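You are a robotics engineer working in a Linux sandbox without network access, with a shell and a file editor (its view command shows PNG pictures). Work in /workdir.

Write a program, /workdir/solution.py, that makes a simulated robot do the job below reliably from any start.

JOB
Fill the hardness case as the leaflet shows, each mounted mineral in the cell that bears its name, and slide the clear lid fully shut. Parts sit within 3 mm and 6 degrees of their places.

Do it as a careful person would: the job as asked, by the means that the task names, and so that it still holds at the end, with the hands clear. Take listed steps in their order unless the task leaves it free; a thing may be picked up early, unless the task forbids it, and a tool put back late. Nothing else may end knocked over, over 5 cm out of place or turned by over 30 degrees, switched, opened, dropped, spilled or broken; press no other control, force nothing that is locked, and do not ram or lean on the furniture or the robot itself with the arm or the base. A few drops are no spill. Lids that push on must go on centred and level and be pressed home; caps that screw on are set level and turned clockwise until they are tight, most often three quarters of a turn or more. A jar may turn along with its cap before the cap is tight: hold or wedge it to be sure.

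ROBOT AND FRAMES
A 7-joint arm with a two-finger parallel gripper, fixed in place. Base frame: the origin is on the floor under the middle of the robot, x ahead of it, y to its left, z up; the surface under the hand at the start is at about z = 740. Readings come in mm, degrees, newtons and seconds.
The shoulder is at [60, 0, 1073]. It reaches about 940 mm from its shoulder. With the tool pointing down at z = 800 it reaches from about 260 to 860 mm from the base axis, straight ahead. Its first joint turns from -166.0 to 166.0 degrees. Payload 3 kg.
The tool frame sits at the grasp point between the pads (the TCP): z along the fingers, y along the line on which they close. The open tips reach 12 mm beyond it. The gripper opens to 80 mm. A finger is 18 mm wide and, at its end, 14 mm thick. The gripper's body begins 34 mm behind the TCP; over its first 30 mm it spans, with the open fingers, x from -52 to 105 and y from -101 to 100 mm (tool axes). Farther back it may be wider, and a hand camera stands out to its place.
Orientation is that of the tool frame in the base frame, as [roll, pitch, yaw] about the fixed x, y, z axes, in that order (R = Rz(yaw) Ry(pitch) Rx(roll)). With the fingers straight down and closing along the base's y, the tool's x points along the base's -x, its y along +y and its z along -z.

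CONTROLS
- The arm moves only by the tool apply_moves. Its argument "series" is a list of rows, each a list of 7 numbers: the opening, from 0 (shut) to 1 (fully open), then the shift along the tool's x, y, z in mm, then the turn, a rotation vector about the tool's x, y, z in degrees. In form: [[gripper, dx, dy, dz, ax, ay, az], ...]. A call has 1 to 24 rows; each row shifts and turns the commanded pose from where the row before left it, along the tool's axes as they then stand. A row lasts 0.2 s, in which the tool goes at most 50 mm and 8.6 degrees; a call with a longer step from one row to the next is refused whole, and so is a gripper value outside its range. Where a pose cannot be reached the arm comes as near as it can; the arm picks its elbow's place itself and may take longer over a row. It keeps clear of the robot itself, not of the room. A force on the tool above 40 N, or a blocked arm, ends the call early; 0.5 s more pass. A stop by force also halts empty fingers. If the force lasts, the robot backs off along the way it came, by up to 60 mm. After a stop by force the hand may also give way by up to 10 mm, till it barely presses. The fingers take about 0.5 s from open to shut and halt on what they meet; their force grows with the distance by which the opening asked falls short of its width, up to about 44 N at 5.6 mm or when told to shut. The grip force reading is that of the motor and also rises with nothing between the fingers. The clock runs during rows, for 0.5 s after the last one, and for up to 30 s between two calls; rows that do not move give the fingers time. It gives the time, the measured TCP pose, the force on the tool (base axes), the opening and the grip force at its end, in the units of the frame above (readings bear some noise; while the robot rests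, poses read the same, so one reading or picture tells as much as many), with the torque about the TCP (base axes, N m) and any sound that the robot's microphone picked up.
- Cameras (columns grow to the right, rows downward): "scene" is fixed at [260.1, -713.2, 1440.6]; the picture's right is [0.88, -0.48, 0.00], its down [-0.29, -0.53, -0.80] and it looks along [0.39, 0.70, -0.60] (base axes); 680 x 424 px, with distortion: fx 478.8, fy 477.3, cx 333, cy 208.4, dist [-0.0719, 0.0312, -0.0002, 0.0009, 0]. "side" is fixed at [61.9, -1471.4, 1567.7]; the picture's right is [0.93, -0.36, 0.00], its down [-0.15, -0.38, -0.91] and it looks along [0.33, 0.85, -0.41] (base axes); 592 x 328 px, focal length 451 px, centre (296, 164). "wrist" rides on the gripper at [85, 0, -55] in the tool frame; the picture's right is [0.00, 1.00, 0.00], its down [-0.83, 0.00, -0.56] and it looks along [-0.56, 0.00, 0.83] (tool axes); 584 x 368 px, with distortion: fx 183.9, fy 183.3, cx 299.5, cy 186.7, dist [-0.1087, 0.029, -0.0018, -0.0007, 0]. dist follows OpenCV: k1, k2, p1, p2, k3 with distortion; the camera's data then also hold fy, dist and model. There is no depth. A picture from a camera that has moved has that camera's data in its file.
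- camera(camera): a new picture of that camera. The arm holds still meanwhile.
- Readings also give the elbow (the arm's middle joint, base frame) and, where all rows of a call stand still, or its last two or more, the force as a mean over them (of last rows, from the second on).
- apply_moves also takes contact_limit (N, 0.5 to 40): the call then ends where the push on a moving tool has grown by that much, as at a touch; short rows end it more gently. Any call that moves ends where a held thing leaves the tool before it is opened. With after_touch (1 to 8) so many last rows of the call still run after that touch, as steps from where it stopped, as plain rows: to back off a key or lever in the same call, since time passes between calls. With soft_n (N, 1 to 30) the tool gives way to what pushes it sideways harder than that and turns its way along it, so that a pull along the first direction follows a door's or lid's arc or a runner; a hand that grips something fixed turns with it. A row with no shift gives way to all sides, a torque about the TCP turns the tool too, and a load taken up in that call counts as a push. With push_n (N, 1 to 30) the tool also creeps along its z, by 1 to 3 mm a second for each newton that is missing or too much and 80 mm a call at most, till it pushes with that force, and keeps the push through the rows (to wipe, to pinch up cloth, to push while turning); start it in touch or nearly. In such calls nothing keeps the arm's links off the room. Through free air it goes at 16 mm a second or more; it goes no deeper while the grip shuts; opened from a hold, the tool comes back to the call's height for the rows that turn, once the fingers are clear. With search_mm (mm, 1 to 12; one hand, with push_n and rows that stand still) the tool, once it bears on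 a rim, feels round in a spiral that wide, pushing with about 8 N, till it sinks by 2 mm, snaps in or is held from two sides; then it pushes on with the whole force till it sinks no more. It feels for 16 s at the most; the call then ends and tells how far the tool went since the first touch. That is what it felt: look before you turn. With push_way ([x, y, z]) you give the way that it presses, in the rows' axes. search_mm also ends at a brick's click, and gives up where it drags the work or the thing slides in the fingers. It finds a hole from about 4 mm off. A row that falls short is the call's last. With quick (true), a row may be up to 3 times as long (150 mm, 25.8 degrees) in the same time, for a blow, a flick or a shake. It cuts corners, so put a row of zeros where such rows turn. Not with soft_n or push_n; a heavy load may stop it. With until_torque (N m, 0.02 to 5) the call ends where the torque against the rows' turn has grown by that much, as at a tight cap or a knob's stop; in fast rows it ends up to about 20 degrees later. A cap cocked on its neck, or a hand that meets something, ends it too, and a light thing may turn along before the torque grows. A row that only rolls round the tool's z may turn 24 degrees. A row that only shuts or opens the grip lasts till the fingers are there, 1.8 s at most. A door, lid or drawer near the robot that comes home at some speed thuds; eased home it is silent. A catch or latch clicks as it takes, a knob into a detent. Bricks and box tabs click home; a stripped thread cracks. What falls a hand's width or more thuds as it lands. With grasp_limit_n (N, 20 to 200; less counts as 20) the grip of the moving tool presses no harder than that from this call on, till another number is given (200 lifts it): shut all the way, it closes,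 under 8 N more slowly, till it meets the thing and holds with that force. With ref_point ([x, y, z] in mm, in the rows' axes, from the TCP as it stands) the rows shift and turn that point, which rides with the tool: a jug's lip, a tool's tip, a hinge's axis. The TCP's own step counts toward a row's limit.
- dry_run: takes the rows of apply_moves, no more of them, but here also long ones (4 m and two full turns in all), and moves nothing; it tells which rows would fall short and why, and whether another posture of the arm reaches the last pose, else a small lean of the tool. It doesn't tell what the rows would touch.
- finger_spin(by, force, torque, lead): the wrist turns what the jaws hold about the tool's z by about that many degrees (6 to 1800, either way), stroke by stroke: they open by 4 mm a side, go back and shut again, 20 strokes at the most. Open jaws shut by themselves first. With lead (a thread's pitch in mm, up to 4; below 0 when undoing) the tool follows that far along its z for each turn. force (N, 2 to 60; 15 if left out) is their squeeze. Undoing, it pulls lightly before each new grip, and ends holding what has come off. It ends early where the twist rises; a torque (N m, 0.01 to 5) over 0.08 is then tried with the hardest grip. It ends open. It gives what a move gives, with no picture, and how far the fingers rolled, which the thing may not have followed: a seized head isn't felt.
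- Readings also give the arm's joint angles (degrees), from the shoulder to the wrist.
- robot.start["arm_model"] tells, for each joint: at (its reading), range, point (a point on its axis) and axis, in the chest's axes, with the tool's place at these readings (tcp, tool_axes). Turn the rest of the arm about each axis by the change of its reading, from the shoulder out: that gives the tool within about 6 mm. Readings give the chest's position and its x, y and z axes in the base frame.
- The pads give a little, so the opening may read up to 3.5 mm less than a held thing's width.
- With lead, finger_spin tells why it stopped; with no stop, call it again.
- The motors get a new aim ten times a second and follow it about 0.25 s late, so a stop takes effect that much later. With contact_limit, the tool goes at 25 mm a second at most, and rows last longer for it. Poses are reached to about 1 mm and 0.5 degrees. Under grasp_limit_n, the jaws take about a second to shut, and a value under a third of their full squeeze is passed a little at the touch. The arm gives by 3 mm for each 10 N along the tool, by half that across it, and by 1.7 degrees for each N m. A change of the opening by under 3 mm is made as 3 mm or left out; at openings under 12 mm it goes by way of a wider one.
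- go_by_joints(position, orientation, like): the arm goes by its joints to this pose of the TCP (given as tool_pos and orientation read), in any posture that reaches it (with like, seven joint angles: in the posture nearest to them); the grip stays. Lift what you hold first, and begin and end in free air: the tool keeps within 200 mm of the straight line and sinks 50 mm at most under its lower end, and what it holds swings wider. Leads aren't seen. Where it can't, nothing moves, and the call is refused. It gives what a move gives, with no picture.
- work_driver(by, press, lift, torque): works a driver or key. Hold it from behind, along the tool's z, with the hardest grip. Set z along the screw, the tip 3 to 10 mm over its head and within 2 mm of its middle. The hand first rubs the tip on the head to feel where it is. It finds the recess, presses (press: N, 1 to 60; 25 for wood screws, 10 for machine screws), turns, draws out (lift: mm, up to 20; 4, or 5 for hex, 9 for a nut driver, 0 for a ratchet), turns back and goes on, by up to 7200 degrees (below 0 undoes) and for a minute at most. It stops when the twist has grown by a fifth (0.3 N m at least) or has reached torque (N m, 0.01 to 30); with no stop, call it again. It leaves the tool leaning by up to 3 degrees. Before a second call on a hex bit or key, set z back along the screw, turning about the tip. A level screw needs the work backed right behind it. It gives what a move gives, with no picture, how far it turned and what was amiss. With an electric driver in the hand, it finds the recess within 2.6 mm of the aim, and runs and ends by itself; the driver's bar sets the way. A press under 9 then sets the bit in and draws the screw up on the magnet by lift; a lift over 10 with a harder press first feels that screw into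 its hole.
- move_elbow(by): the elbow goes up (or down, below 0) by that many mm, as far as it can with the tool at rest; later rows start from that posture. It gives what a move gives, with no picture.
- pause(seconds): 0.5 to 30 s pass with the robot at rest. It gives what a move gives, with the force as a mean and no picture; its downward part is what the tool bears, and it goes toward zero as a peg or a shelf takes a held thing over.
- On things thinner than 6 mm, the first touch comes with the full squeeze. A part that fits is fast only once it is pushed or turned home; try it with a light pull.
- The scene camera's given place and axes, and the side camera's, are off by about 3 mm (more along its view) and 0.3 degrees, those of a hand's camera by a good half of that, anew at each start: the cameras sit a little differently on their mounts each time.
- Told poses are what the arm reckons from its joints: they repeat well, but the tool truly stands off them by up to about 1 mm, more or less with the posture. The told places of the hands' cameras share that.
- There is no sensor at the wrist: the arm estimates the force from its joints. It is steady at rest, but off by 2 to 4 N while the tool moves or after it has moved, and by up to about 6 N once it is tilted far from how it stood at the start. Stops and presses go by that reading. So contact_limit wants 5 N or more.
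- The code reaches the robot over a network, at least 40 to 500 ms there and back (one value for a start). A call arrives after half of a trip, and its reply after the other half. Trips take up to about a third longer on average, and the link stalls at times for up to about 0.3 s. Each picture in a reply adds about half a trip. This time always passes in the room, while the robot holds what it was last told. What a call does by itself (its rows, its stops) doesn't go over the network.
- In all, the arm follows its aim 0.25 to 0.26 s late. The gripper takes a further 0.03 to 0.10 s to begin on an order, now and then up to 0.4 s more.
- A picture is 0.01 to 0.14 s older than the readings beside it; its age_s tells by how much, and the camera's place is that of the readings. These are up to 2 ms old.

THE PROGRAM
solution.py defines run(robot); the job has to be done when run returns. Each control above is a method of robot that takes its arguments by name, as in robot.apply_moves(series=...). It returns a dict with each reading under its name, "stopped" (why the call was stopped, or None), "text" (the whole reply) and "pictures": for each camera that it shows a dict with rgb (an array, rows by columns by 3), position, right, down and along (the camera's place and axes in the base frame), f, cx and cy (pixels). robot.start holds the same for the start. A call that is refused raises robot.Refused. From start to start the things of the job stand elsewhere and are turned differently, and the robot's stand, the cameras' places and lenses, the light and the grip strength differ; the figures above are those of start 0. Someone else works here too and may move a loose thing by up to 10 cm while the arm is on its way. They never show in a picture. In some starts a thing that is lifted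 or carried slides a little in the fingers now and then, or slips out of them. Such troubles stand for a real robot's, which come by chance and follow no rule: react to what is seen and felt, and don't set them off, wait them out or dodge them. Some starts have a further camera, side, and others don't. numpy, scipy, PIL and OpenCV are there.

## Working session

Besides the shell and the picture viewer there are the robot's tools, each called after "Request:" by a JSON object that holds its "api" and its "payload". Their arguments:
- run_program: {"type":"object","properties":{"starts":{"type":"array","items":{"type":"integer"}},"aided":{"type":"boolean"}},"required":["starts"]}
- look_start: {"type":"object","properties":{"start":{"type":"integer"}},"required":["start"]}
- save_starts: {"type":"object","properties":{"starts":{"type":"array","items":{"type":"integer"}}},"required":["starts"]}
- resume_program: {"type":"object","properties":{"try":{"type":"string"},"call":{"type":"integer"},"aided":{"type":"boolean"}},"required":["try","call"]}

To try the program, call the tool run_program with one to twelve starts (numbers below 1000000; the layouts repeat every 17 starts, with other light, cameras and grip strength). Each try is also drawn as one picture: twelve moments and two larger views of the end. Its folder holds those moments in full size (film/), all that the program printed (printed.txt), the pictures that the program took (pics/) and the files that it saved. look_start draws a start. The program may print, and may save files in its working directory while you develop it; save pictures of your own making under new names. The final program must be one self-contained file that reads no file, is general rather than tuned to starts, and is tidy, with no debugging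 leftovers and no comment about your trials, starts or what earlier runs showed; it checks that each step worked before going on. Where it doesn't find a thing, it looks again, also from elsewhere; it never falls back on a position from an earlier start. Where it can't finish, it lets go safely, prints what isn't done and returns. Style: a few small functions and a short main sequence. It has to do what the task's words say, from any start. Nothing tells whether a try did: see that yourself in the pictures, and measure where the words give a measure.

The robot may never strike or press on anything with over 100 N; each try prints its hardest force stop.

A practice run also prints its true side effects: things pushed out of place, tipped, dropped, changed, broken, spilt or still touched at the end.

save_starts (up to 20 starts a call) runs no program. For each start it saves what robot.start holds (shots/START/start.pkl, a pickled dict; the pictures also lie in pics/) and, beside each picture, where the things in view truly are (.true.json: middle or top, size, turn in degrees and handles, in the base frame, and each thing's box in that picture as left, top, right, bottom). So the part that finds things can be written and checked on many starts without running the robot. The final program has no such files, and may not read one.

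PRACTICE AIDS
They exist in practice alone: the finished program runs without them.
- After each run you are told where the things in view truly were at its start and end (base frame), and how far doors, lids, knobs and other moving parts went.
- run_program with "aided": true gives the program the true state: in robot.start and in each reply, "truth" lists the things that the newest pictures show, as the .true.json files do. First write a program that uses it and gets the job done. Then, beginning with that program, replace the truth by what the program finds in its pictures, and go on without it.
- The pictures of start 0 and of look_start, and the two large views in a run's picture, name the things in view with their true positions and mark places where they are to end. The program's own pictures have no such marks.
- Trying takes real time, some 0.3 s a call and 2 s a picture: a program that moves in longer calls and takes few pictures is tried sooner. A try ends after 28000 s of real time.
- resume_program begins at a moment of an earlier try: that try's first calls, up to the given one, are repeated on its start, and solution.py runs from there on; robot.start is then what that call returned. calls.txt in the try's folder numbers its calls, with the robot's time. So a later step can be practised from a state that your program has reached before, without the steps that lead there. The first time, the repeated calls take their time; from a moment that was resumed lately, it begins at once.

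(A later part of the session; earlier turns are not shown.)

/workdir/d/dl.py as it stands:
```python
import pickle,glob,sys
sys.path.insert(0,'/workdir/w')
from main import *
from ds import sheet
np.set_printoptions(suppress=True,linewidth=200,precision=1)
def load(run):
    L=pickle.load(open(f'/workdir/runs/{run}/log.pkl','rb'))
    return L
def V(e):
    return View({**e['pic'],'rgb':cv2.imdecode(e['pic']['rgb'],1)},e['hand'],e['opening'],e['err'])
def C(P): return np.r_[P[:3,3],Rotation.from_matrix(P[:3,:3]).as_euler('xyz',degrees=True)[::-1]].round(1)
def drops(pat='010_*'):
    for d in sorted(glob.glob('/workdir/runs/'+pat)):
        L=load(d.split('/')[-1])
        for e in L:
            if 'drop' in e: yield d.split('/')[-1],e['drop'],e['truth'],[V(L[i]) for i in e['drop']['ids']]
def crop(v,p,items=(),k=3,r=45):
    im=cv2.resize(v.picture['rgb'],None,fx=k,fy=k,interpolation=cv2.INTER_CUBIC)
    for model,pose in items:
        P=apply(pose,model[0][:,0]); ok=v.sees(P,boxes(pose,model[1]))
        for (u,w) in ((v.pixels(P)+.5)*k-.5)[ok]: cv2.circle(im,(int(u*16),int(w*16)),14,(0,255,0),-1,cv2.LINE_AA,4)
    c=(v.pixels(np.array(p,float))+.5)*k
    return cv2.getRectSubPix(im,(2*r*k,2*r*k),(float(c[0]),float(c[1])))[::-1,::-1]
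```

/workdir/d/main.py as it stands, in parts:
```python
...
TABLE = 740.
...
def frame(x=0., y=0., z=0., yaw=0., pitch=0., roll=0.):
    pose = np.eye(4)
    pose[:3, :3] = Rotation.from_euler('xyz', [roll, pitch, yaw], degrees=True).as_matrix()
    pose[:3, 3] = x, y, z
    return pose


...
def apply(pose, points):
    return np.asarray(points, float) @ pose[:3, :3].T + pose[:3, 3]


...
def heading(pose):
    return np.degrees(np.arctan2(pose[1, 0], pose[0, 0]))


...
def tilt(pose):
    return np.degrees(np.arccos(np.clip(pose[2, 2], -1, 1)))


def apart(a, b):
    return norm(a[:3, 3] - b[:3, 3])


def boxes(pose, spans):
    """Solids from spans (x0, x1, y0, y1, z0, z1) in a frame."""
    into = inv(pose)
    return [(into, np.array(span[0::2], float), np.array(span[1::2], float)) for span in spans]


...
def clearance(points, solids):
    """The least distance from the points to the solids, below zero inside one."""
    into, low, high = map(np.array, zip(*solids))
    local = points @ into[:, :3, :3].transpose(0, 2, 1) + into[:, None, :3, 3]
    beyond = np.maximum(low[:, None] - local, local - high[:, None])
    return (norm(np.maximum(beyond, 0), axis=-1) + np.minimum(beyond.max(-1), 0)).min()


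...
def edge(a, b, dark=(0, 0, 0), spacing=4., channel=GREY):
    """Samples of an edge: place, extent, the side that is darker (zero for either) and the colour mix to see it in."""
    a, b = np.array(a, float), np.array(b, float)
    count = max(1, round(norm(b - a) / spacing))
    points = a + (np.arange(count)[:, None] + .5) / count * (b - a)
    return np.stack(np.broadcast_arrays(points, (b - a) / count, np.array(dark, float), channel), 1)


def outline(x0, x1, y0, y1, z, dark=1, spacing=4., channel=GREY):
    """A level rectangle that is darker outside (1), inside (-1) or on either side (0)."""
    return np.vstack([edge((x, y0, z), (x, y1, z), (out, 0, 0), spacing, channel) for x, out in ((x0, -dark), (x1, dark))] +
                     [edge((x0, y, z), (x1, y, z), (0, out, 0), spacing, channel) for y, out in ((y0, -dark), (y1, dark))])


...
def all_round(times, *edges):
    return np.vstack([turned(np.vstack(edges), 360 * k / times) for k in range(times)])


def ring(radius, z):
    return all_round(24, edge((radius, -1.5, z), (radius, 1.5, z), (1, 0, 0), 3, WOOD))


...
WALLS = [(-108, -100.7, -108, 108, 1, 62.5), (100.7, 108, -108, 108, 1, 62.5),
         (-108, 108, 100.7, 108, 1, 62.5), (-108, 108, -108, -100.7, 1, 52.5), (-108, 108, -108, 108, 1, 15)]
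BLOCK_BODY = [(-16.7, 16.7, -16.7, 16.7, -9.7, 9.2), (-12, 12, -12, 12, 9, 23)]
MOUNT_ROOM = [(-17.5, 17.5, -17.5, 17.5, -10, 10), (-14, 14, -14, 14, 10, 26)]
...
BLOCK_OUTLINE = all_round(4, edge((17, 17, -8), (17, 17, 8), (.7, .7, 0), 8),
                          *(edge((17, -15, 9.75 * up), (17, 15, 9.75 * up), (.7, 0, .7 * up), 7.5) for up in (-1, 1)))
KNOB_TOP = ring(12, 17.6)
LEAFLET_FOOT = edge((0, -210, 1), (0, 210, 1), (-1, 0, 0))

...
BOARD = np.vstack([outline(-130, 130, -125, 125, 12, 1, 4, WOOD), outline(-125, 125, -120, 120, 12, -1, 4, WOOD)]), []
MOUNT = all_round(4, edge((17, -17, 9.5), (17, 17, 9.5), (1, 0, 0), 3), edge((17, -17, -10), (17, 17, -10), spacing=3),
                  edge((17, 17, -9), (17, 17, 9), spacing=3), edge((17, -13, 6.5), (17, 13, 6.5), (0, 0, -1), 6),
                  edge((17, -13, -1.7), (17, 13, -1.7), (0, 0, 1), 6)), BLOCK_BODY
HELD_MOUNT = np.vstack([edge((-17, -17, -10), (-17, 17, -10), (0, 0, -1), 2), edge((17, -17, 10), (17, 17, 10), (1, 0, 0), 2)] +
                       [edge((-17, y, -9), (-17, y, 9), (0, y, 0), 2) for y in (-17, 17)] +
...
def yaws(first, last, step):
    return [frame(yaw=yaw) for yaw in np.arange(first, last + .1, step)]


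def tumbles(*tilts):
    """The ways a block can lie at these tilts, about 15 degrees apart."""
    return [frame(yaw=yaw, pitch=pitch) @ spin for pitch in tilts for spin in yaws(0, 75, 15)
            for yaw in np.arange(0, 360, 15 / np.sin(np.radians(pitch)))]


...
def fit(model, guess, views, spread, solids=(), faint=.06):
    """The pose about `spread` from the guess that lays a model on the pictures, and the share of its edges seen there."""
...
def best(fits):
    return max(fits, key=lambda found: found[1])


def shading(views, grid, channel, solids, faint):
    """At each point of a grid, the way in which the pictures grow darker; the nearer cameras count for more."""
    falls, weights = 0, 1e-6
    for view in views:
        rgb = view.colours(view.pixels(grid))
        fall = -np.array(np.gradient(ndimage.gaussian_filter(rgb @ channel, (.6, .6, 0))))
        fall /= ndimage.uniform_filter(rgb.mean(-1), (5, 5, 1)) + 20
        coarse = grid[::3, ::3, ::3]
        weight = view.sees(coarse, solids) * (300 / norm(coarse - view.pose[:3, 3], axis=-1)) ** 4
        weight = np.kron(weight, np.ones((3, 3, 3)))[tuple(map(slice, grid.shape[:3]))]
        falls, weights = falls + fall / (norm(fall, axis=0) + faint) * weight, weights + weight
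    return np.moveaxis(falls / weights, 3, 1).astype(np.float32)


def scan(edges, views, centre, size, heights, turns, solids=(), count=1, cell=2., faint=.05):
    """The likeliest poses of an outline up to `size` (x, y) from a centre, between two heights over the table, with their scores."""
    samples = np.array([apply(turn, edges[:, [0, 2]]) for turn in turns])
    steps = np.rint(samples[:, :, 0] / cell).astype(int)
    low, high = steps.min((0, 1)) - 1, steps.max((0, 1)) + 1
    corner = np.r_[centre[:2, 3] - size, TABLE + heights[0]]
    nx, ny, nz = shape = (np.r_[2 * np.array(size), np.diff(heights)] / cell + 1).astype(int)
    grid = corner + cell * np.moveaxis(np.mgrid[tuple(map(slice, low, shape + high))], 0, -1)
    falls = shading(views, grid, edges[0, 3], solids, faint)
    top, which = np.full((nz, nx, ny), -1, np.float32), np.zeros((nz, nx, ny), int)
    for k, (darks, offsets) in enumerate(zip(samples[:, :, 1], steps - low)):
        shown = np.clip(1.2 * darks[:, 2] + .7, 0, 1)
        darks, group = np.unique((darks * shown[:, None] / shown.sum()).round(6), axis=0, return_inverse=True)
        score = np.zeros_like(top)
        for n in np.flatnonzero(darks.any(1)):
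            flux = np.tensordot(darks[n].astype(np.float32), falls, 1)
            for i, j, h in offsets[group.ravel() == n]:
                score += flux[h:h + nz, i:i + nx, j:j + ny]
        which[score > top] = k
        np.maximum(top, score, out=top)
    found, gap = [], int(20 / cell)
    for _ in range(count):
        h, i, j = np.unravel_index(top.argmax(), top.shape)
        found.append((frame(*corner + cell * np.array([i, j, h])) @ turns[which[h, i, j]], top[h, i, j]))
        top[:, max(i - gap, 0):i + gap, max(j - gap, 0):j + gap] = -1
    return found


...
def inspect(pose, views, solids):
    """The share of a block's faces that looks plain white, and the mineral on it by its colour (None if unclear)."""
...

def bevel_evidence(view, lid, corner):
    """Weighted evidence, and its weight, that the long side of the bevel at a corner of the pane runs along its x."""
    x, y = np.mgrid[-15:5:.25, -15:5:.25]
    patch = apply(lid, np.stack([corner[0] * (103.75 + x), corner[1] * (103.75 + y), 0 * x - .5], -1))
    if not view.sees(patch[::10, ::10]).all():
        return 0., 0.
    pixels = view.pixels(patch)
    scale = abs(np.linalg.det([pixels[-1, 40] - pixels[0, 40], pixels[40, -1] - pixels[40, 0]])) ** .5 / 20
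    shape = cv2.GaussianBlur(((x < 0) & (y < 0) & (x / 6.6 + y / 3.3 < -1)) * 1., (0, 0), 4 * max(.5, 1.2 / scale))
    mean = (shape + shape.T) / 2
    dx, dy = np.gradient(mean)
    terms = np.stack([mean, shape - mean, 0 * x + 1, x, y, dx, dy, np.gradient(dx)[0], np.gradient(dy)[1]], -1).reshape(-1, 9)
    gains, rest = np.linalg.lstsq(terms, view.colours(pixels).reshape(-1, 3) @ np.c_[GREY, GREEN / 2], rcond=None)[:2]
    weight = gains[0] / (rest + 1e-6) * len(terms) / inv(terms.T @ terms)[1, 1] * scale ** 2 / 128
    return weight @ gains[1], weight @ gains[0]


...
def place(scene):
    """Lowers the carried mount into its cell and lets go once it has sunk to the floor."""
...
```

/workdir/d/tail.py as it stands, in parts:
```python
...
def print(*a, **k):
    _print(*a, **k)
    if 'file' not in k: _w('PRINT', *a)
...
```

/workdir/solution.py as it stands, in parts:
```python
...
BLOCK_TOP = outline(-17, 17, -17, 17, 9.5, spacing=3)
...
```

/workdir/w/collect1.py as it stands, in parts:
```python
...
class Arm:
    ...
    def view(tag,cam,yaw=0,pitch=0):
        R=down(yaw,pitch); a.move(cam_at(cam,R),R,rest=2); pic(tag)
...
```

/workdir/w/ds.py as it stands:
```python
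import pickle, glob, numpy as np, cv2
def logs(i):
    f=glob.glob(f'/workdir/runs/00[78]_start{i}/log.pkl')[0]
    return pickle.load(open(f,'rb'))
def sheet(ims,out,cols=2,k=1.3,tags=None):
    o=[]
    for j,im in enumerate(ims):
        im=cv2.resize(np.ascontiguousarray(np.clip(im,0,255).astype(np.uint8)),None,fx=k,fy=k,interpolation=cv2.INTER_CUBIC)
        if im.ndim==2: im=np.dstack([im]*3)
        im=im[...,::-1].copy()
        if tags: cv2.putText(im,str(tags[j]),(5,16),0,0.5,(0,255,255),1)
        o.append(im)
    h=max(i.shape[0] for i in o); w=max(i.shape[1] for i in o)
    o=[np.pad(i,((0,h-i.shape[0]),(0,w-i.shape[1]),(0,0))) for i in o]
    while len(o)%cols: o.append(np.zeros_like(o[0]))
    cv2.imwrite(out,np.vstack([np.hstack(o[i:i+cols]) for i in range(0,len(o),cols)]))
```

View /workdir/pics/sv.png

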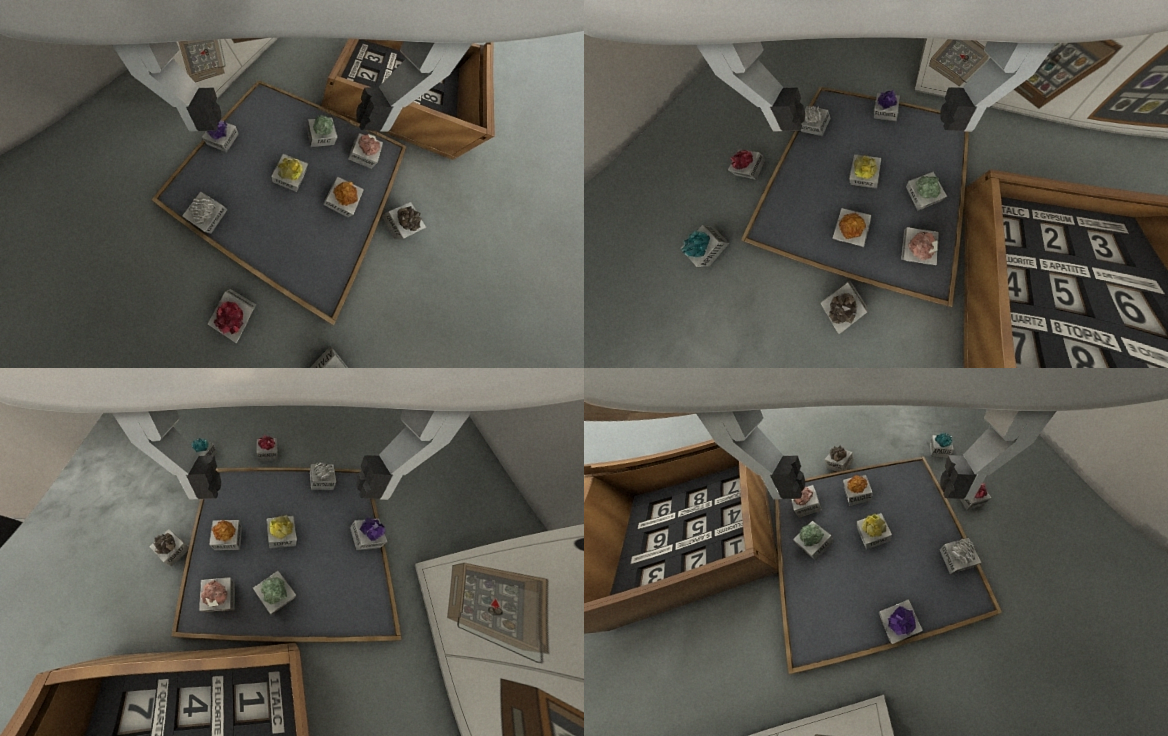

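```bash
cd /workdir/d && cp main.py main_v1.py && python - <<'E'
s=open('main.py').read()
def rep(a,b):
    global s
    assert s.count(a)==1,(s.count(a),a)
    s=s.replace(a,b)
def between(a,b,new):
    global s
    i=s.index(a); j=s.index(b,i)
    s=s[:i]+new+s[j:]

rep("KNOB_TOP = ring(12, 17.6)\n","BLOCK_TOP = outline(-17, 17, -17, 17, 9.5, 1, 5)\nKNOB_TOP = ring(12, 17.6)\n")
between("MOUNT = all_round(4, edge((17, -17, 9.5)","HELD_MOUNT =","""MOUNT, TUMBLED_MOUNT = ((all_round(4, edge((17, -17, 9.5), (17, 17, 9.5), (lit, 0, 0), 3), edge((17, -17, -10), (17, 17, -10), spacing=3),
                                   edge((17, 17, -9), (17, 17, 9), spacing=3), edge((17, -13, 6.5), (17, 13, 6.5), (0, 0, -1), 6),
                                   edge((17, -13, -1.7), (17, 13, -1.7), (0, 0, 1), 6)), BLOCK_BODY) for lit in (1, 0))
""")
rep("for yaw in np.arange(0, 360, 15 / np.sin(np.radians(pitch)))]","for yaw in np.arange(0, 360, 15 / (np.sin(np.radians(pitch)) + .01))]")

rep("def bevel_evidence(",'''def levelled(pose):
    """A mount's pose, set level where it is as good as level."""
    return frame(*pose[:3, 3], heading(pose)) if tilt(pose) < 7 else pose


def upright_mounts(views, place, size, solids):
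    """The poses of the mounts that stand about a place, by name."""
    found = []
    for guess, _ in scan(BLOCK_TOP, views, place, (size, size), (8, 29), yaws(0, 80, 10), solids, 4 + size // 10, 3):
        near = sorted(views, key=lambda view: apart(view.pose, guess))[:3]
        pose, support = fit(MOUNT, guess, near, (4, 4, 6, 6, 6, 6), solids)
        plain, name = inspect(pose, near, solids)
        if name and support > .57 and plain > .5 and tilt(pose) < 7:
            found.append((support * plain, name, levelled(pose)))
    return {name: pose for _, name, pose in sorted(found, key=lambda each: each[0])}


def likeliest_block(views, place, size, solids, known):
    """The pose, quality and mineral of what looks most like a block, lying anyhow, about a place and clear of known ones."""
    found = [(place, 0., None)]
    for tilts in ((0,), (15, 30), (45, 60), (75, 90)):
        heights = (10, 46 if tilts[0] else 76)
        guesses = [guess for guess, _ in scan(BLOCK_OUTLINE, views, place, (size, size), heights, tumbles(*tilts), solids, 1 + size // 12, 3)
                   if all(apart(guess, other) > 20 for other in known)]
        for guess, flip, drop in itertools.product(guesses[:3], (0, 180), (0, 7)):
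            pose, _ = fit(TUMBLED_MOUNT, frame(z=-drop) @ guess @ frame(roll=flip), views, (5, 5, 5, 14, 14, 14), solids)
            pose, support = fit(TUMBLED_MOUNT, pose, views, (3, 3, 3, 8, 8, 8), solids)
            plain, name = inspect(pose, views, solids)
            if all(apart(pose, other) > 20 for other in known):
                found.append((levelled(pose), support * plain, name))
    return best(found)


def bevel_evidence(''')
open('main.py','w').write(s)
E
cat > s8.py <<'E'
from dl import *; import time
part=int(sys.argv[1])
for k,(run,d,T,vs) in enumerate(drops()):
    if k%2!=part: continue
    t=T['mounted '+d['name']]; sol=boxes(d['case'],WALLS); t0=time.time()
    known=[frame(*m['centre'])@frame(z=-7 if m['tilt']<20 else 0) for n,m in T.items() if n[:7]=='mounted' and n[8:]!=d['name']]
    up=upright_mounts(vs,d['at'],150,sol)
    bad=[(n,round(norm(P[:2,3]-T['mounted '+n]['centre'][:2])),T['mounted '+n]['tilt']) for n,P in up.items() if norm(P[:2,3]-T['mounted '+n]['centre'][:2])>3 or T['mounted '+n]['tilt']>7]
    out=f"{run[9:]} {d['name']} {d['kind']} tilt {t['tilt']} dist {norm(d['at'][:2,3]-t['centre'][:2]):.0f} up {d['name'] in up} {bad or ''}"
    if d['name'] not in up:
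        Q,q,nm=likeliest_block(vs,d['at'],150,sol,known)
        out+=f" -> {tilt(Q):.0f} miss {norm(apply(Q,(0,0,7))-t['centre']):.0f} q {q:.2f} {nm} {time.time()-t0:.0f}s"
    print(out,flush=True)
E
(python s8.py 0 > /tmp/a0 2>&1 & python s8.py 1 > /tmp/a1 2>&1; wait); cat /tmp/a0 /tmp/a1 | grep -v "up True $"; cat /tmp/a0 /tmp/a1 | grep -c "up True $"
```

```text
Still running in the background as job /tmp/bash_jobs.1000/c632b91dc226 (pid 3987).
```

```bash
cat /tmp/a0 /tmp/a1 | grep -v "up True $"; cat /tmp/a0 /tmp/a1 | grep -c "up True $"; top -bn1 | head -12
```

```text
10 calcite mount tilt 90 dist 84 up False  -> 90 miss 1 q 0.68 calcite 56s
10 orthoclase tilted tilt 90 dist 27 up False  -> 88 miss 2 q 0.57 quartz 58s
10 quartz wall tilt 78 dist 34 up False [('gypsum', 431, 0)] -> 78 miss 1 q 0.62 quartz 58s
10 topaz tilted tilt 0 dist 35 up True [('gypsum', 160, 0)]
3 calcite wall tilt 0 dist 4 up False  -> 29 miss 80 q 0.33 gypsum 59s
3 fluorite wall tilt 82 dist 17 up False  -> 9 miss 97 q 0.41 gypsum 56s
3 apatite wall tilt 90 dist 85 up False  -> 90 miss 2 q 0.51 apatite 60s
3 corundum mount tilt 90 dist 126 up False  -> 92 miss 1 q 0.51 corundum 58s
4 talc wall tilt 125 dist 47 up False  -> 134 miss 171 q 0.53 None 55s
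5 talc wall tilt 0 dist 1 up False  -> 0 miss 1 q 0.62 talc 58s
5 fluorite tilted tilt 142 dist 55 up False  -> 141 miss 1 q 0.67 None 57s
10 fluorite mount tilt 90 dist 51 up False  -> 90 miss 1 q 0.68 fluorite 54s
10 apatite wall tilt 0 dist 1 up False [('gypsum', 481, 0)] -> 0 miss 145 q 0.46 gypsum 57s
10 corundum mount tilt 90 dist 43 up False  -> 90 miss 1 q 0.54 corundum 57s
4 fluorite wall tilt 90 dist 47 up False  -> 11 miss 136 q 0.53 gypsum 57s
5 topaz wall tilt 90 dist 45 up False  -> 138 miss 154 q 0.43 quartz 58s
6 calcite mount tilt 90 dist 94 up False  -> 91 miss 1 q 0.56 calcite 58s
6 fluorite mount tilt 90 dist 75 up False  -> 90 miss 1 q 0.56 fluorite 57s
6 apatite case tilt 90 dist 37 up False  -> 90 miss 1 q 0.50 apatite 57s
7 quartz tilted tilt 0 dist 22 up True [('gypsum', 200, 0)]
8 talc wall tilt 95 dist 57 up False  -> 95 miss 2 q 0.56 None 57s
18
top - 08:10:59 up  5:10,  0 users,  load average: 4.18, 3.83, 2.26
Tasks: 85 total, 3 running, 82 sleep, 0 d-sleep, 0 stopped, 0 zombie
%Cpu(s):100.0 us,  0.0 sy,  0.0 ni,  0.0 id,  0.0 wa,  0.0 hi,  0.0 si,  0.0 st 
MiB Mem :   3984.7 total,   3168.7 free,    613.7 used,    434.2 buff/cache     
MiB Swap:      0.0 total,      0.0 free,      0.0 used.   3371.0 avail Mem 

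  PID USER      PR  NI    VIRT    RES    SHR S  %CPU  %MEM     TIME+ COMMAND
 3994 agent     20   0  664012 197316  56232 R 107.5   4.8   9:40.22 python3.13
 3993 agent     20   0  632408 164640  56344 R  88.8   4.0   9:39.89 python3.13
 3871 root      20   0       0      0      0 I   4.7   0.0   0:02.59 kdamond.0
    1 root      10 -10   65676  13800  10196 S   0.0   0.3   0:53.59 process_a+
    2 root      20   0       0      0      0 S   0.0   0.0   0:00.00 kthreadd
```

```bash
kill -- -$(cat /tmp/bash_jobs.1000/c632b91dc226/pid); cd /workdir/d && export OMP_NUM_THREADS=1 OPENBLAS_NUM_THREADS=1 && cat > s9.py <<'E'
from dl import *; import time,cProfile,pstats
for k,(run,d,T,vs) in enumerate(drops('010_start3')):
    if d['name']!='fluorite': continue
    sol=boxes(d['case'],WALLS)
    known=[frame(*m['centre'])@frame(z=-7 if m['tilt']<20 else 0) for n,m in T.items() if n[:7]=='mounted' and n[8:]!=d['name']]
    cProfile.run("likeliest_block(vs,d['at'],150,sol,known)",'/tmp/p'); pstats.Stats('/tmp/p').sort_stats('cumtime').print_stats(14)
E
python s9.py | cut -c1-150
```

```text
Fri Jan  1 08:11:36 2027    /tmp/p

         1501256 function calls (1501254 primitive calls) in 25.770 seconds

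   Ordered by: cumulative time
   List reduced from 241 to 14 due to restriction <14>

   ncalls  tottime  percall  cumtime  percall filename:lineno(function)
        1    0.000    0.000   25.770   25.770 {built-in method builtins.exec}
        1    0.000    0.000   25.770   25.770 <string>:1(<module>)
        1    0.005    0.005   25.770   25.770 /workdir/d/main.py:368(likeliest_block)
        4    1.943    0.486   22.290    5.573 /workdir/d/main.py:301(scan)
    32213   13.585    0.000   13.585    0.000 {method 'reshape' of 'numpy.ndarray' objects}
       96    0.205    0.002    3.047    0.032 /workdir/d/main.py:260(fit)
     1148    0.371    0.000    2.391    0.002 /workdir/d/main.py:240(edge_profiles)
        4    0.259    0.065    1.990    0.497 /workdir/d/main.py:287(shading)
     1737    0.036    0.000    1.706    0.001 /workdir/d/main.py:230(sees)
     1737    0.475    0.000    1.460    0.001 /workdir/d/main.py:94(hidden)
     8812    0.709    0.000    1.279    0.000 /workdir/d/main.py:220(pixels)
    65134    0.939    0.000    0.939    0.000 {method 'reduce' of 'numpy.ufunc' objects}
    66782    0.630    0.000    0.644    0.000 /workdir/d/main.py:63(apply)
```

```bash
cd /workdir/d && export OMP_NUM_THREADS=1 OPENBLAS_NUM_THREADS=1 && sed -i 's/return np.moveaxis(falls \/ weights, 3, 1).astype(np.float32)/return np.ascontiguousarray(np.moveaxis(falls \/ weights, 3, 1), np.float32)/' main.py && python s9.py | cut -c1-110 | head -16
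(python s8.py 0 > /tmp/a0 2>&1 & python s8.py 1 > /tmp/a1 2>&1; wait); cat /tmp/a0 /tmp/a1 | grep -v "up True $"; cat /tmp/a0 /tmp/a1 | grep -c "up True $"
```

```text
Fri Jan  1 08:11:53 2027    /tmp/p

         1501256 function calls (1501254 primitive calls) in 8.862 seconds

   Ordered by: cumulative time
   List reduced from 241 to 14 due to restriction <14>

   ncalls  tottime  percall  cumtime  percall filename:lineno(function)
        1    0.000    0.000    8.862    8.862 {built-in method builtins.exec}
        1    0.000    0.000    8.862    8.862 <string>:1(<module>)
        1    0.005    0.005    8.862    8.862 /workdir/d/main.py:368(likeliest_block)
        4    1.137    0.284    5.559    1.390 /workdir/d/main.py:301(scan)
       96    0.189    0.002    2.896    0.030 /workdir/d/main.py:260(fit)
     1148    0.354    0.000    2.287    0.002 /workdir/d/main.py:240(edge_profiles)
        4    0.213    0.053    1.774    0.443 /workdir/d/main.py:287(shading)
10 calcite mount tilt 90 dist 84 up False  -> 90 miss 1 q 0.68 calcite 10s
10 orthoclase tilted tilt 90 dist 27 up False  -> 88 miss 2 q 0.57 quartz 9s
10 quartz wall tilt 78 dist 34 up False [('gypsum', 431, 0)] -> 78 miss 1 q 0.62 quartz 9s
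10 topaz tilted tilt 0 dist 35 up True [('gypsum', 160, 0)]
3 calcite wall tilt 0 dist 4 up False  -> 29 miss 80 q 0.33 gypsum 9s
3 fluorite wall tilt 82 dist 17 up False  -> 9 miss 97 q 0.41 gypsum 10s
3 apatite wall tilt 90 dist 85 up False  -> 90 miss 2 q 0.51 apatite 10s
3 corundum mount tilt 90 dist 126 up False  -> 92 miss 1 q 0.51 corundum 9s
4 talc wall tilt 125 dist 47 up False  -> 134 miss 171 q 0.53 None 9s
5 talc wall tilt 0 dist 1 up False  -> 0 miss 1 q 0.62 talc 9s
5 fluorite tilted tilt 142 dist 55 up False  -> 141 miss 1 q 0.67 None 9s
5 corundum wall tilt 96 dist 41 up False  -> 95 miss 1 q 0.59 corundum 8s
6 gypsum case tilt 13 dist 12 up False  -> 0 miss 155 q 0.43 gypsum 8s
6 orthoclase wall tilt 90 dist 88 up False  -> 90 miss 1 q 0.55 orthoclase 8s
7 talc mount tilt 109 dist 59 up False  -> 109 miss 2 q 0.56 talc 8s
7 fluorite case tilt 0 dist 19 up True [('gypsum', 183, 0)]
7 apatite wall tilt 90 dist 90 up False  -> 90 miss 1 q 0.54 apatite 8s
7 corundum tilted tilt 142 dist 30 up False  -> 143 miss 1 q 0.71 None 9s
8 corundum wall tilt 90 dist 76 up False  -> 90 miss 1 q 0.50 corundum 8s
9 talc wall tilt 90 dist 66 up False [('gypsum', 370, 0), ('quartz', 306, 0)] -> 90 miss 2 q 0.60 None 7s
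9 gypsum case tilt 90 dist 85 up False  -> 91 miss 1 q 0.65 gypsum 6s
9 quartz mount tilt 90 dist 63 up False  -> 90 miss 1 q 0.54 quartz 8s
10 fluorite mount tilt 90 dist 51 up False  -> 90 miss 1 q 0.68 fluorite 9s
10 apatite wall tilt 0 dist 1 up False [('gypsum', 481, 0)] -> 0 miss 145 q 0.46 gypsum 10s
10 corundum mount tilt 90 dist 43 up False  -> 90 miss 1 q 0.54 corundum 9s
4 fluorite wall tilt 90 dist 47 up False  -> 11 miss 136 q 0.53 gypsum 9s
5 topaz wall tilt 90 dist 45 up False  -> 138 miss 154 q 0.43 quartz 10s
6 calcite mount tilt 90 dist 94 up False  -> 91 miss 1 q 0.56 calcite 10s
6 fluorite mount tilt 90 dist 75 up False  -> 90 miss 1 q 0.56 fluorite 10s
6 apatite case tilt 90 dist 37 up False  -> 90 miss 1 q 0.50 apatite 9s
7 quartz tilted tilt 0 dist 22 up True [('gypsum', 200, 0)]
8 talc wall tilt 95 dist 57 up False  -> 95 miss 2 q 0.56 None 9s
8 quartz case tilt 160 dist 45 up False  -> 162 miss 1 q 0.58 None 9s
8 topaz case tilt 90 dist 41 up False  -> 91 miss 2 q 0.54 None 8s
9 calcite case tilt 0 dist 11 up True [('gypsum', 361, 0)]
9 apatite case tilt 90 dist 45 up False [('gypsum', 62, 90)] -> 90 miss 1 q 0.60 apatite 8s
9 corundum wall tilt 110 dist 37 up False [('gypsum', 59, 90)] -> 0 miss 135 q 0.57 gypsum 7s
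24
```

```bash
cd /workdir/d && export OMP_NUM_THREADS=1 OPENBLAS_NUM_THREADS=1 && cat > s10.py <<'E'
from dl import *; import time
want={('10','quartz'),('10','topaz'),('7','fluorite'),('9','talc'),('9','calcite'),('9','apatite')}
want2={('3','calcite'),('3','fluorite'),('4','talc'),('6','gypsum'),('10','apatite'),('4','fluorite'),('5','topaz'),('9','corundum')}
rows=[];rows2=[]
for k,(run,d,T,vs) in enumerate(drops()):
    sol=boxes(d['case'],WALLS); t=T['mounted '+d['name']]
    if (run[9:],d['name']) in want:
        up=upright_mounts(vs,d['at'],150,sol)
        for n,P in up.items():
            if norm(P[:2,3]-T['mounted '+n]['centre'][:2])>3:
                print(run,n,C(inv(d['case'])@P),fit(MOUNT,P,vs,(1,1,1,1,1,1),sol)[1],inspect(P,vs,sol))
                rows.append(np.hstack([crop(v,P[:3,3],[(MOUNT,P)],2,35) for v in vs]))
    if (run[9:],d['name']) in want2:
        known=[frame(*m['centre'])@frame(z=-7 if m['tilt']<20 else 0) for n,m in T.items() if n[:7]=='mounted' and n[8:]!=d['name']]
        Q,q,nm=likeliest_block(vs,d['at'],150,sol,known)
        c=T['hardness case']
        print('   ',run,d['name'],apply(inv(d['case']),t['centre']),t['tilt'],'false',C(inv(d['case'])@Q),'case moved',d['case'][:2,3]-c['centre'][:2])
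        rows2.append(np.hstack([crop(v,t['centre'],[],2,35) for v in vs]+[crop(v,Q[:3,3],[(MOUNT,Q)],2,35) for v in vs]))
cv2.imwrite('/workdir/pics/f1.png',np.vstack(rows)[...,::-1]);cv2.imwrite('/workdir/pics/f2.png',np.vstack(rows2)[...,::-1])
E
python s10.py
```

```text
    010_start10 apatite [ 14.1 107.1  81.1] 0 false [-54.7   0.5   4.9  -0.1   0.    0. ] case moved [-0.3 -0.6]
010_start10 gypsum [-52.   59.1   7.1  -0.9   0.    0. ] 0.5348066783751275 (np.float64(0.59375), 'gypsum')
010_start10 gypsum [ 42.2 317.2  22.4  50.9   0.    0. ] 0.5280724139931313 (np.float64(0.5853658536585366), 'gypsum')
    010_start3 calcite [ -0.4 102.6  78.9] 0 false [ -47.2   60.4   22.8 -179.    18.8   22.1] case moved [-0.6  2.4]
    010_start3 fluorite [ 24.6 126.6  23.9] 82 false [-45.4  58.4   9.1   0.6   9.3  -0.3] case moved [-0.6  2.4]
    010_start4 talc [ 7.  54.9 27.9] 125 false [ 164.4  -17.9    7.3   45.7   36.  -148.3] case moved [-0.9  0. ]
    010_start4 fluorite [  5.6 136.9  23.9] 90 false [9.7 2.1 3.8 1.1 7.2 7.7] case moved [-0.9  0. ]
    010_start5 topaz [ 75.  127.5  17.1] 90 false [177.8   8.1  39.4 -23.   42.1 179.7] case moved [-0.6  0.1]
    010_start6 gypsum [55.7 60.1 33.1] 13 false [-44.8 -56.4   8.3 179.9   0.    0. ] case moved [-0.1  0.4]
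010_start7 gypsum [13.7 56.2  7.2 -0.   0.   0. ] 0.5615710503313582 (np.float64(0.5666666666666667), 'gypsum')
010_start9 gypsum [-43.7  59.4   5.8  -0.3   0.    0. ] 0.5390897860263186 (np.float64(0.782608695652174), 'gypsum')
010_start9 quartz [94.7  9.4  6.3 -0.2  0.   0. ] 0.5943035597088413 (np.float64(0.782608695652174), 'quartz')
010_start9 gypsum [14.5 56.4  4.6 -1.8  0.   0. ] 0.0 (np.float64(0.0), None)
010_start9 gypsum [-43.6   0.3   5.9  -1.4   0.    0. ] 0.5835106810220996 (np.float64(0.7575757575757576), 'gypsum')
    010_start9 corundum [14.1 63.4 32.1] 110 false [-44.5 -56.7   4.7  -0.9   0.    0. ] case moved [0.4 0.8]
```

View /workdir/pics/f1.png

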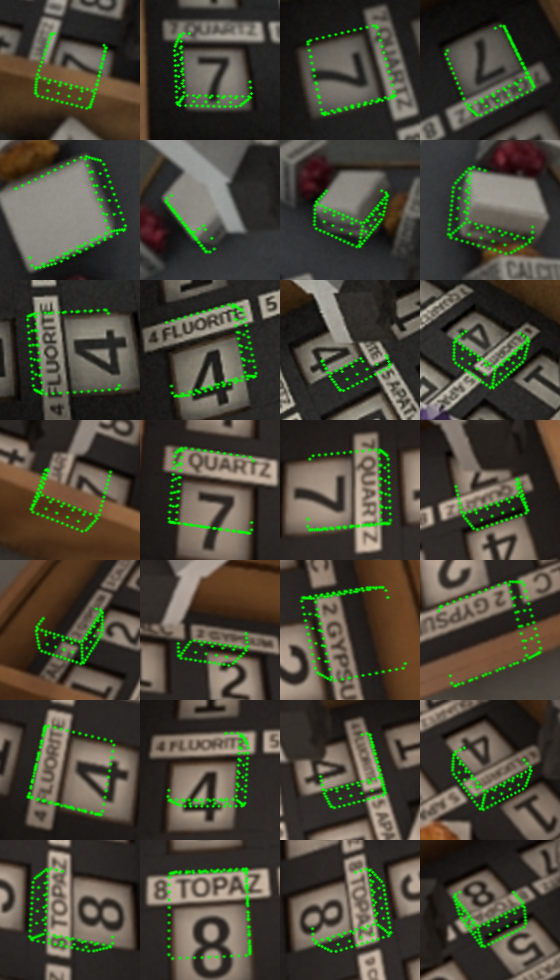

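View /workdir/pics/f2.png

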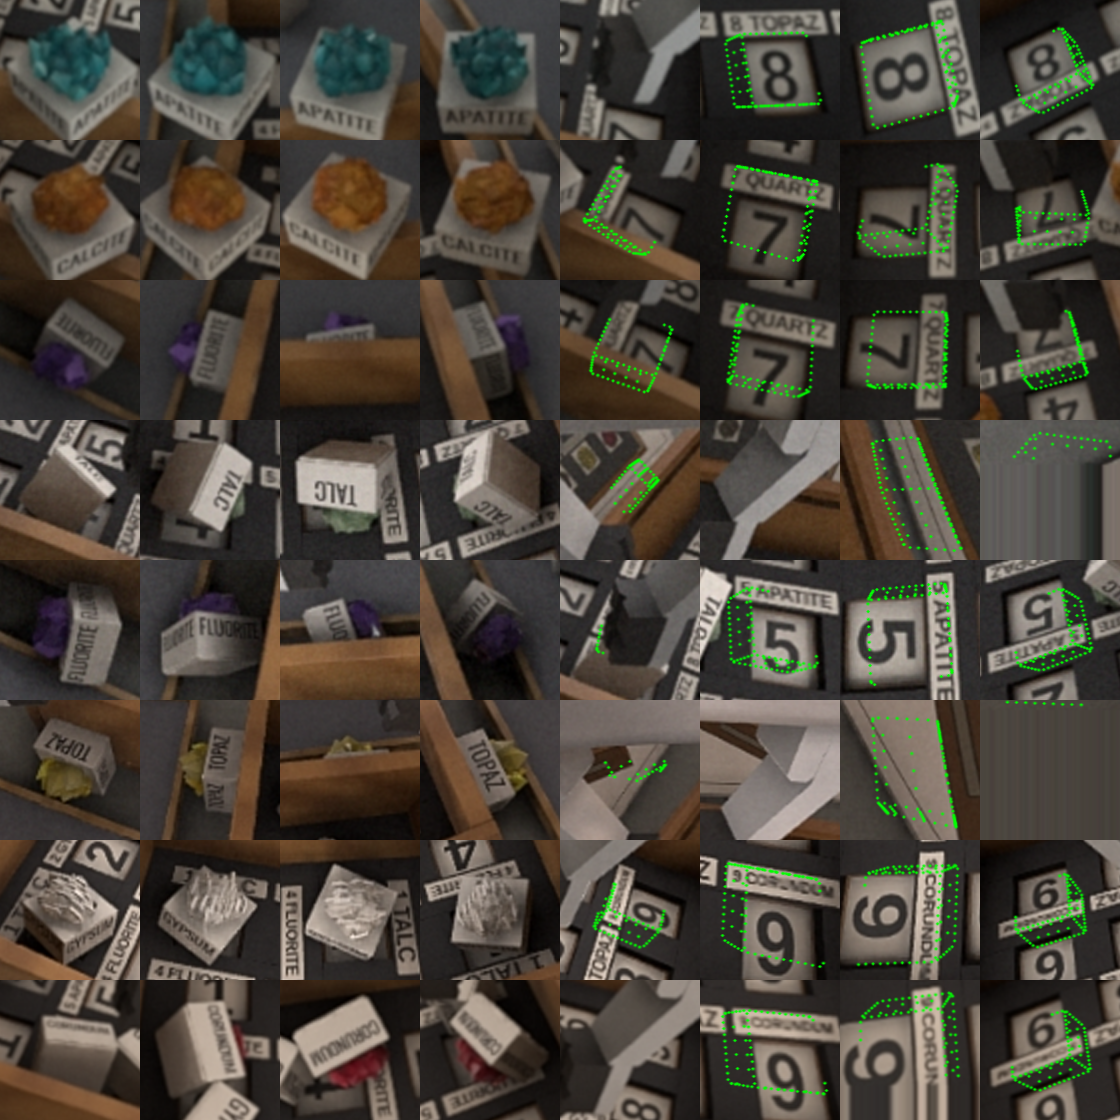

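```bash
cd /workdir/d && export OMP_NUM_THREADS=1 OPENBLAS_NUM_THREADS=1 && cat > ed.py <<'E'
s=open('/workdir/d/main.py').read()
def rep(a,b):
    global s
    assert s.count(a)==1,(s.count(a),a)
    s=s.replace(a,b)
def between(a,b,new):
    global s
    assert s.count(a)==1,(s.count(a),a)
    i=s.index(a); j=s.index(b,i)
    s=s[:i]+new+s[j:]
def save(): open('/workdir/d/main.py','w').write(s)
E
python - <<'E'
from ed import *
rep("""    found, gap = [], int(20 / cell)
""","""    places = corner + cell * np.moveaxis(np.mgrid[:nz, :nx, :ny][[1, 2, 0]], 0, -1)
    for into, near, far in solids:
        top[(abs(apply(into, places) - (near + far) / 2) < (far - near) / 2 + 3).all(-1)] = -1
    found, gap = [], int(20 / cell)
""")
rep("found.append((frame(*corner + cell * np.array([i, j, h])) @ turns[which[h, i, j]], top[h, i, j]))","found.append((frame(*places[h, i, j]) @ turns[which[h, i, j]], top[h, i, j]))")
between("def upright_mounts(","def bevel_evidence(",'''def upright_mounts(views, place, size, solids):
    """The poses of the mounts that stand about a place, by name."""
    found = []
    for heights, count in (((8, 29), 4 + size // 10), ((61, 76), 3)):
        for guess, _ in scan(BLOCK_TOP, views, place, (size, size), heights, yaws(0, 80, 10), solids, count, 3):
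            near = sorted(views, key=lambda view: apart(view.pose, guess))[:3]
            pose, support = fit(MOUNT, guess, near, (4, 4, 6, 6, 6, 6), solids)
            plain, name = inspect(pose, near, solids)
            if name and support > .57 and plain > .5 and tilt(pose) < 7 and clearance(pose[None, :3, 3], solids) > 2.5:
                found.append((support * plain, name, levelled(pose)))
    return {name: pose for _, name, pose in sorted(found, key=lambda each: each[0])}


def likeliest_block(views, place, size, solids):
    """The pose, quality and mineral of what looks most like a block, lying anyhow, about a place."""
    found = [(place, 0., None)]
    for tilts in ((0,), (15, 30), (45, 60), (75, 90)):
        guesses = scan(BLOCK_OUTLINE, views, place, (size, size), (10, 46), tumbles(*tilts), solids, 1 + size // 40, 3)
        for (guess, _), flip, drop in itertools.product(guesses, (0, 180), (0, 7)):
            pose, _ = fit(TUMBLED_MOUNT, frame(z=-drop) @ guess @ frame(roll=flip), views, (5, 5, 5, 14, 14, 14), solids)
            pose, support = fit(TUMBLED_MOUNT, pose, views, (3, 3, 3, 8, 8, 8), solids)
            plain, name = inspect(pose, views, solids)
            if clearance(pose[None, :3, 3], solids) > 2.5:
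                found.append((levelled(pose), support * plain, name))
    return best(found)


''')
save()
E
cat > s8.py <<'E'
from dl import *; import time
part=int(sys.argv[1])
for k,(run,d,T,vs) in enumerate(drops()):
    if k%2!=part: continue
    t=T['mounted '+d['name']]; lf=T['hardness case leaflet']
    sol=boxes(d['case'],WALLS)+boxes(frame(z=TABLE), [(0, 2000, -2000, 2000, -100, 0)])+boxes(frame(*lf['centre'][:2],740,lf['yaw']+90)@frame(-92,pitch=34),[(0, 80, -250, 250, 0, 330)]); t0=time.time()
    known=[frame(*m['centre'],m['yaw'])@frame(z=-7 if m['tilt']<20 else 0) for n,m in T.items() if n[:7]=='mounted' and n[8:]!=d['name']]
    up=upright_mounts(vs,d['at'],150,sol)
    bad=[(n,round(norm(P[:2,3]-T['mounted '+n]['centre'][:2])),T['mounted '+n]['tilt']) for n,P in up.items() if norm(P[:2,3]-T['mounted '+n]['centre'][:2])>3 or T['mounted '+n]['tilt']>7]
    out=f"{run[9:]} {d['name']} {d['kind']} tilt {t['tilt']} dist {norm(d['at'][:2,3]-t['centre'][:2]):.0f} up {d['name'] in up} {bad or ''}"
    if d['name'] not in up:
        Q,q,nm=likeliest_block(vs,d['at'],150,sol+[b for P in known for b in boxes(P,MOUNT_ROOM)])
        m=norm(apply(Q,(0,0,7))-t['centre'])
        out+=f" -> {tilt(Q):.0f} miss {m:.0f} q {q:.2f} {nm} {time.time()-t0:.0f}s"+('  <<<<< '+str(C(inv(d['case'])@Q)) if m>4 else '')
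    print(out,flush=True)
E
(python s8.py 0 > /tmp/a0 2>&1 & python s8.py 1 > /tmp/a1 2>&1; wait); cat /tmp/a0 /tmp/a1 | grep -v "up True $"; cat /tmp/a0 /tmp/a1 | grep -c "up True $"
```

```text
10 calcite mount tilt 90 dist 84 up False  -> 90 miss 1 q 0.68 calcite 13s
10 orthoclase tilted tilt 90 dist 27 up False  -> 100 miss 123 q 0.64 None 13s  <<<<< [ -0.9 214.7  13.  -73.7  79.8 158.6]
10 quartz wall tilt 78 dist 34 up False  -> 78 miss 1 q 0.62 quartz 13s
10 topaz tilted tilt 0 dist 35 up True [('gypsum', 160, 0)]
3 calcite wall tilt 0 dist 4 up False  -> 29 miss 80 q 0.33 gypsum 13s  <<<<< [ -47.2   60.4   22.8 -179.    18.8   22.1]
3 fluorite wall tilt 82 dist 17 up False  -> 87 miss 19 q 0.37 orthoclase 12s  <<<<< [ 25.2 115.2  17.9 -27.8  66.4  81.2]
3 apatite wall tilt 90 dist 85 up False  -> 90 miss 2 q 0.51 apatite 12s
3 corundum mount tilt 90 dist 126 up False  -> 93 miss 1 q 0.51 corundum 12s
4 talc wall tilt 125 dist 47 up False  -> 134 miss 171 q 0.50 None 12s  <<<<< [ 162.8  -22.1    8.9    2.4   46.  -178. ]
5 talc wall tilt 0 dist 1 up False  -> 138 miss 183 q 0.51 quartz 12s  <<<<< [ 179.2    5.4   37.2  -22.8   42.1 -180. ]
5 fluorite tilted tilt 142 dist 55 up False  -> 141 miss 1 q 0.67 None 12s
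5 corundum wall tilt 96 dist 41 up False  -> 95 miss 1 q 0.59 corundum 12s
6 gypsum case tilt 13 dist 12 up False  -> 11 miss 1 q 0.39 gypsum 13s
6 orthoclase wall tilt 90 dist 88 up False  -> 90 miss 1 q 0.55 orthoclase 14s
7 talc mount tilt 109 dist 59 up False  -> 109 miss 2 q 0.56 talc 14s
7 apatite wall tilt 90 dist 90 up False  -> 90 miss 1 q 0.55 apatite 13s
7 corundum tilted tilt 142 dist 30 up False  -> 143 miss 1 q 0.71 None 12s
8 corundum wall tilt 90 dist 76 up False  -> 90 miss 1 q 0.50 corundum 14s
9 talc wall tilt 90 dist 66 up False  -> 90 miss 2 q 0.60 None 14s
9 gypsum case tilt 90 dist 85 up False  -> 91 miss 1 q 0.65 gypsum 13s
9 quartz mount tilt 90 dist 63 up False  -> 89 miss 1 q 0.53 quartz 13s
9 topaz case tilt 0 dist 4 up True [('gypsum', 186, 90)]
10 fluorite mount tilt 90 dist 51 up False  -> 90 miss 1 q 0.68 fluorite 13s
10 apatite wall tilt 0 dist 1 up False  -> 15 miss 173 q 0.34 gypsum 14s  <<<<< [-45.9 -45.2  21.7 -88.9   5.1  14. ]
10 corundum mount tilt 90 dist 43 up False  -> 92 miss 139 q 0.56 None 13s  <<<<< [  1.3 214.2   6.3  39.    1.1 -92.5]
4 fluorite wall tilt 90 dist 47 up False  -> 90 miss 0 q 0.30 fluorite 12s
5 topaz wall tilt 90 dist 45 up False  -> 138 miss 154 q 0.43 quartz 13s  <<<<< [177.8   8.1  39.4 -23.   42.1 179.7]
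6 calcite mount tilt 90 dist 94 up False  -> 90 miss 2 q 0.57 calcite 12s
6 fluorite mount tilt 90 dist 75 up False  -> 90 miss 1 q 0.56 fluorite 13s
6 apatite case tilt 90 dist 37 up False  -> 90 miss 1 q 0.50 apatite 12s
8 talc wall tilt 95 dist 57 up False  -> 95 miss 2 q 0.56 None 12s
8 quartz case tilt 160 dist 45 up False  -> 162 miss 1 q 0.58 None 12s
8 topaz case tilt 90 dist 41 up False  -> 91 miss 2 q 0.54 None 13s
9 apatite case tilt 90 dist 45 up False  -> 90 miss 1 q 0.59 apatite 14s
9 corundum wall tilt 110 dist 37 up False  -> 107 miss 1 q 0.49 corundum 13s
26
```

```bash
cd /workdir/d && export OMP_NUM_THREADS=1 OPENBLAS_NUM_THREADS=1 && cat > s10.py <<'E'
from dl import *; import time
want={('3','calcite'),('10','apatite'),('5','talc'),('6','gypsum')}
rows=[]
for k,(run,d,T,vs) in enumerate(drops()):
    sol=boxes(d['case'],WALLS); t=T['mounted '+d['name']]
    if (run[9:],d['name']) in want:
        print(run,t['centre'],t['foot_top_z'],t['yaw'])
        for g,s in scan(BLOCK_TOP,vs,d['at'],(150,150),(61,76),yaws(0,80,10),sol,3,3): print('  ',C(g),s)
        P=frame(*t['centre'][:2],t['foot_top_z'][0]+10,t['yaw'])
        for m in (MOUNT,TUMBLED_MOUNT):
            Q,s=fit(m,P,vs,(4,4,6,6,6,6),sol); print('   true',C(Q),s,inspect(Q,vs,sol))
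        rows.append(np.hstack([crop(v,P[:3,3],[(MOUNT,Q)],3,40) for v in vs]))
cv2.imwrite('/workdir/pics/f1.png',np.vstack(rows)[...,::-1])
E
python s10.py
```

```text
010_start10 [683.0, 20.0, 821.0] [803.0, 838.0] 60.0
   [637.8 -85.8 816.    0.    0.    0. ] 0.40067413
   [634.8 -34.8 801.   80.    0.    0. ] 0.39763162
   [631.8 -55.8 816.    0.    0.    0. ] 0.36375114
   true [682.8  19.  813.3  60.2   0.    1.1] 0.6714824288663828 (np.float64(0.9052631578947369), 'apatite')
   true [682.8  19.  813.6  60.3   1.    1.9] 0.7313464462404505 (np.float64(0.9052631578947369), 'apatite')
010_start3 [628.0, 122.0, 819.0] [803.0, 836.0] -122.0
   [762.   -3.1 804.   70.    0.    0. ] 0.47648096
   [738.    5.9 816.   70.    0.    0. ] 0.4256531
   [591.   71.9 801.   80.    0.    0. ] 0.4113702
   true [ 627.4  123.9  813.4 -122.1   -0.3    0.7] 0.6573215265379381 (np.float64(0.9354838709677419), 'calcite')
   true [ 627.4  123.8  813.8 -122.1   -0.9   -1. ] 0.7249398450071535 (np.float64(0.989247311827957), 'calcite')
010_start5 [698.0, 68.0, 822.0] [803.0, 841.0] -17.0
   [827.4 -78.3 801.   70.    0.    0. ] 0.46699432
   [638.4  14.7 801.   80.    0.    0. ] 0.42921326
   [842.4  32.7 813.    0.    0.    0. ] 0.41605097
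   true [698.   67.7 813.4 -16.9  -1.1   0.2] 0.5975480159141972 (np.float64(0.9036144578313253), 'talc')
   true [697.9  67.7 813.7 -16.9   0.3   0.1] 0.6805474210759248 (np.float64(0.9156626506024096), 'talc')
010_start6 [770.0, 75.0, 773.0] [751.0, 795.0] -30.0
   [690.4  -5.8 801.   80.    0.    0. ] 0.4172818
   [876.4 -62.8 801.   40.    0.    0. ] 0.40598324
   [693.4  36.2 801.   80.    0.    0. ] 0.3845515
   true [770.6  76.  766.5 -29.9   6.9   7.4] 0.6876145938616903 (np.float64(0.5657894736842105), 'gypsum')
   true [770.5  76.  766.6 -29.9   7.1   7.5] 0.6929094547201791 (np.float64(0.5657894736842105), 'gypsum')
```

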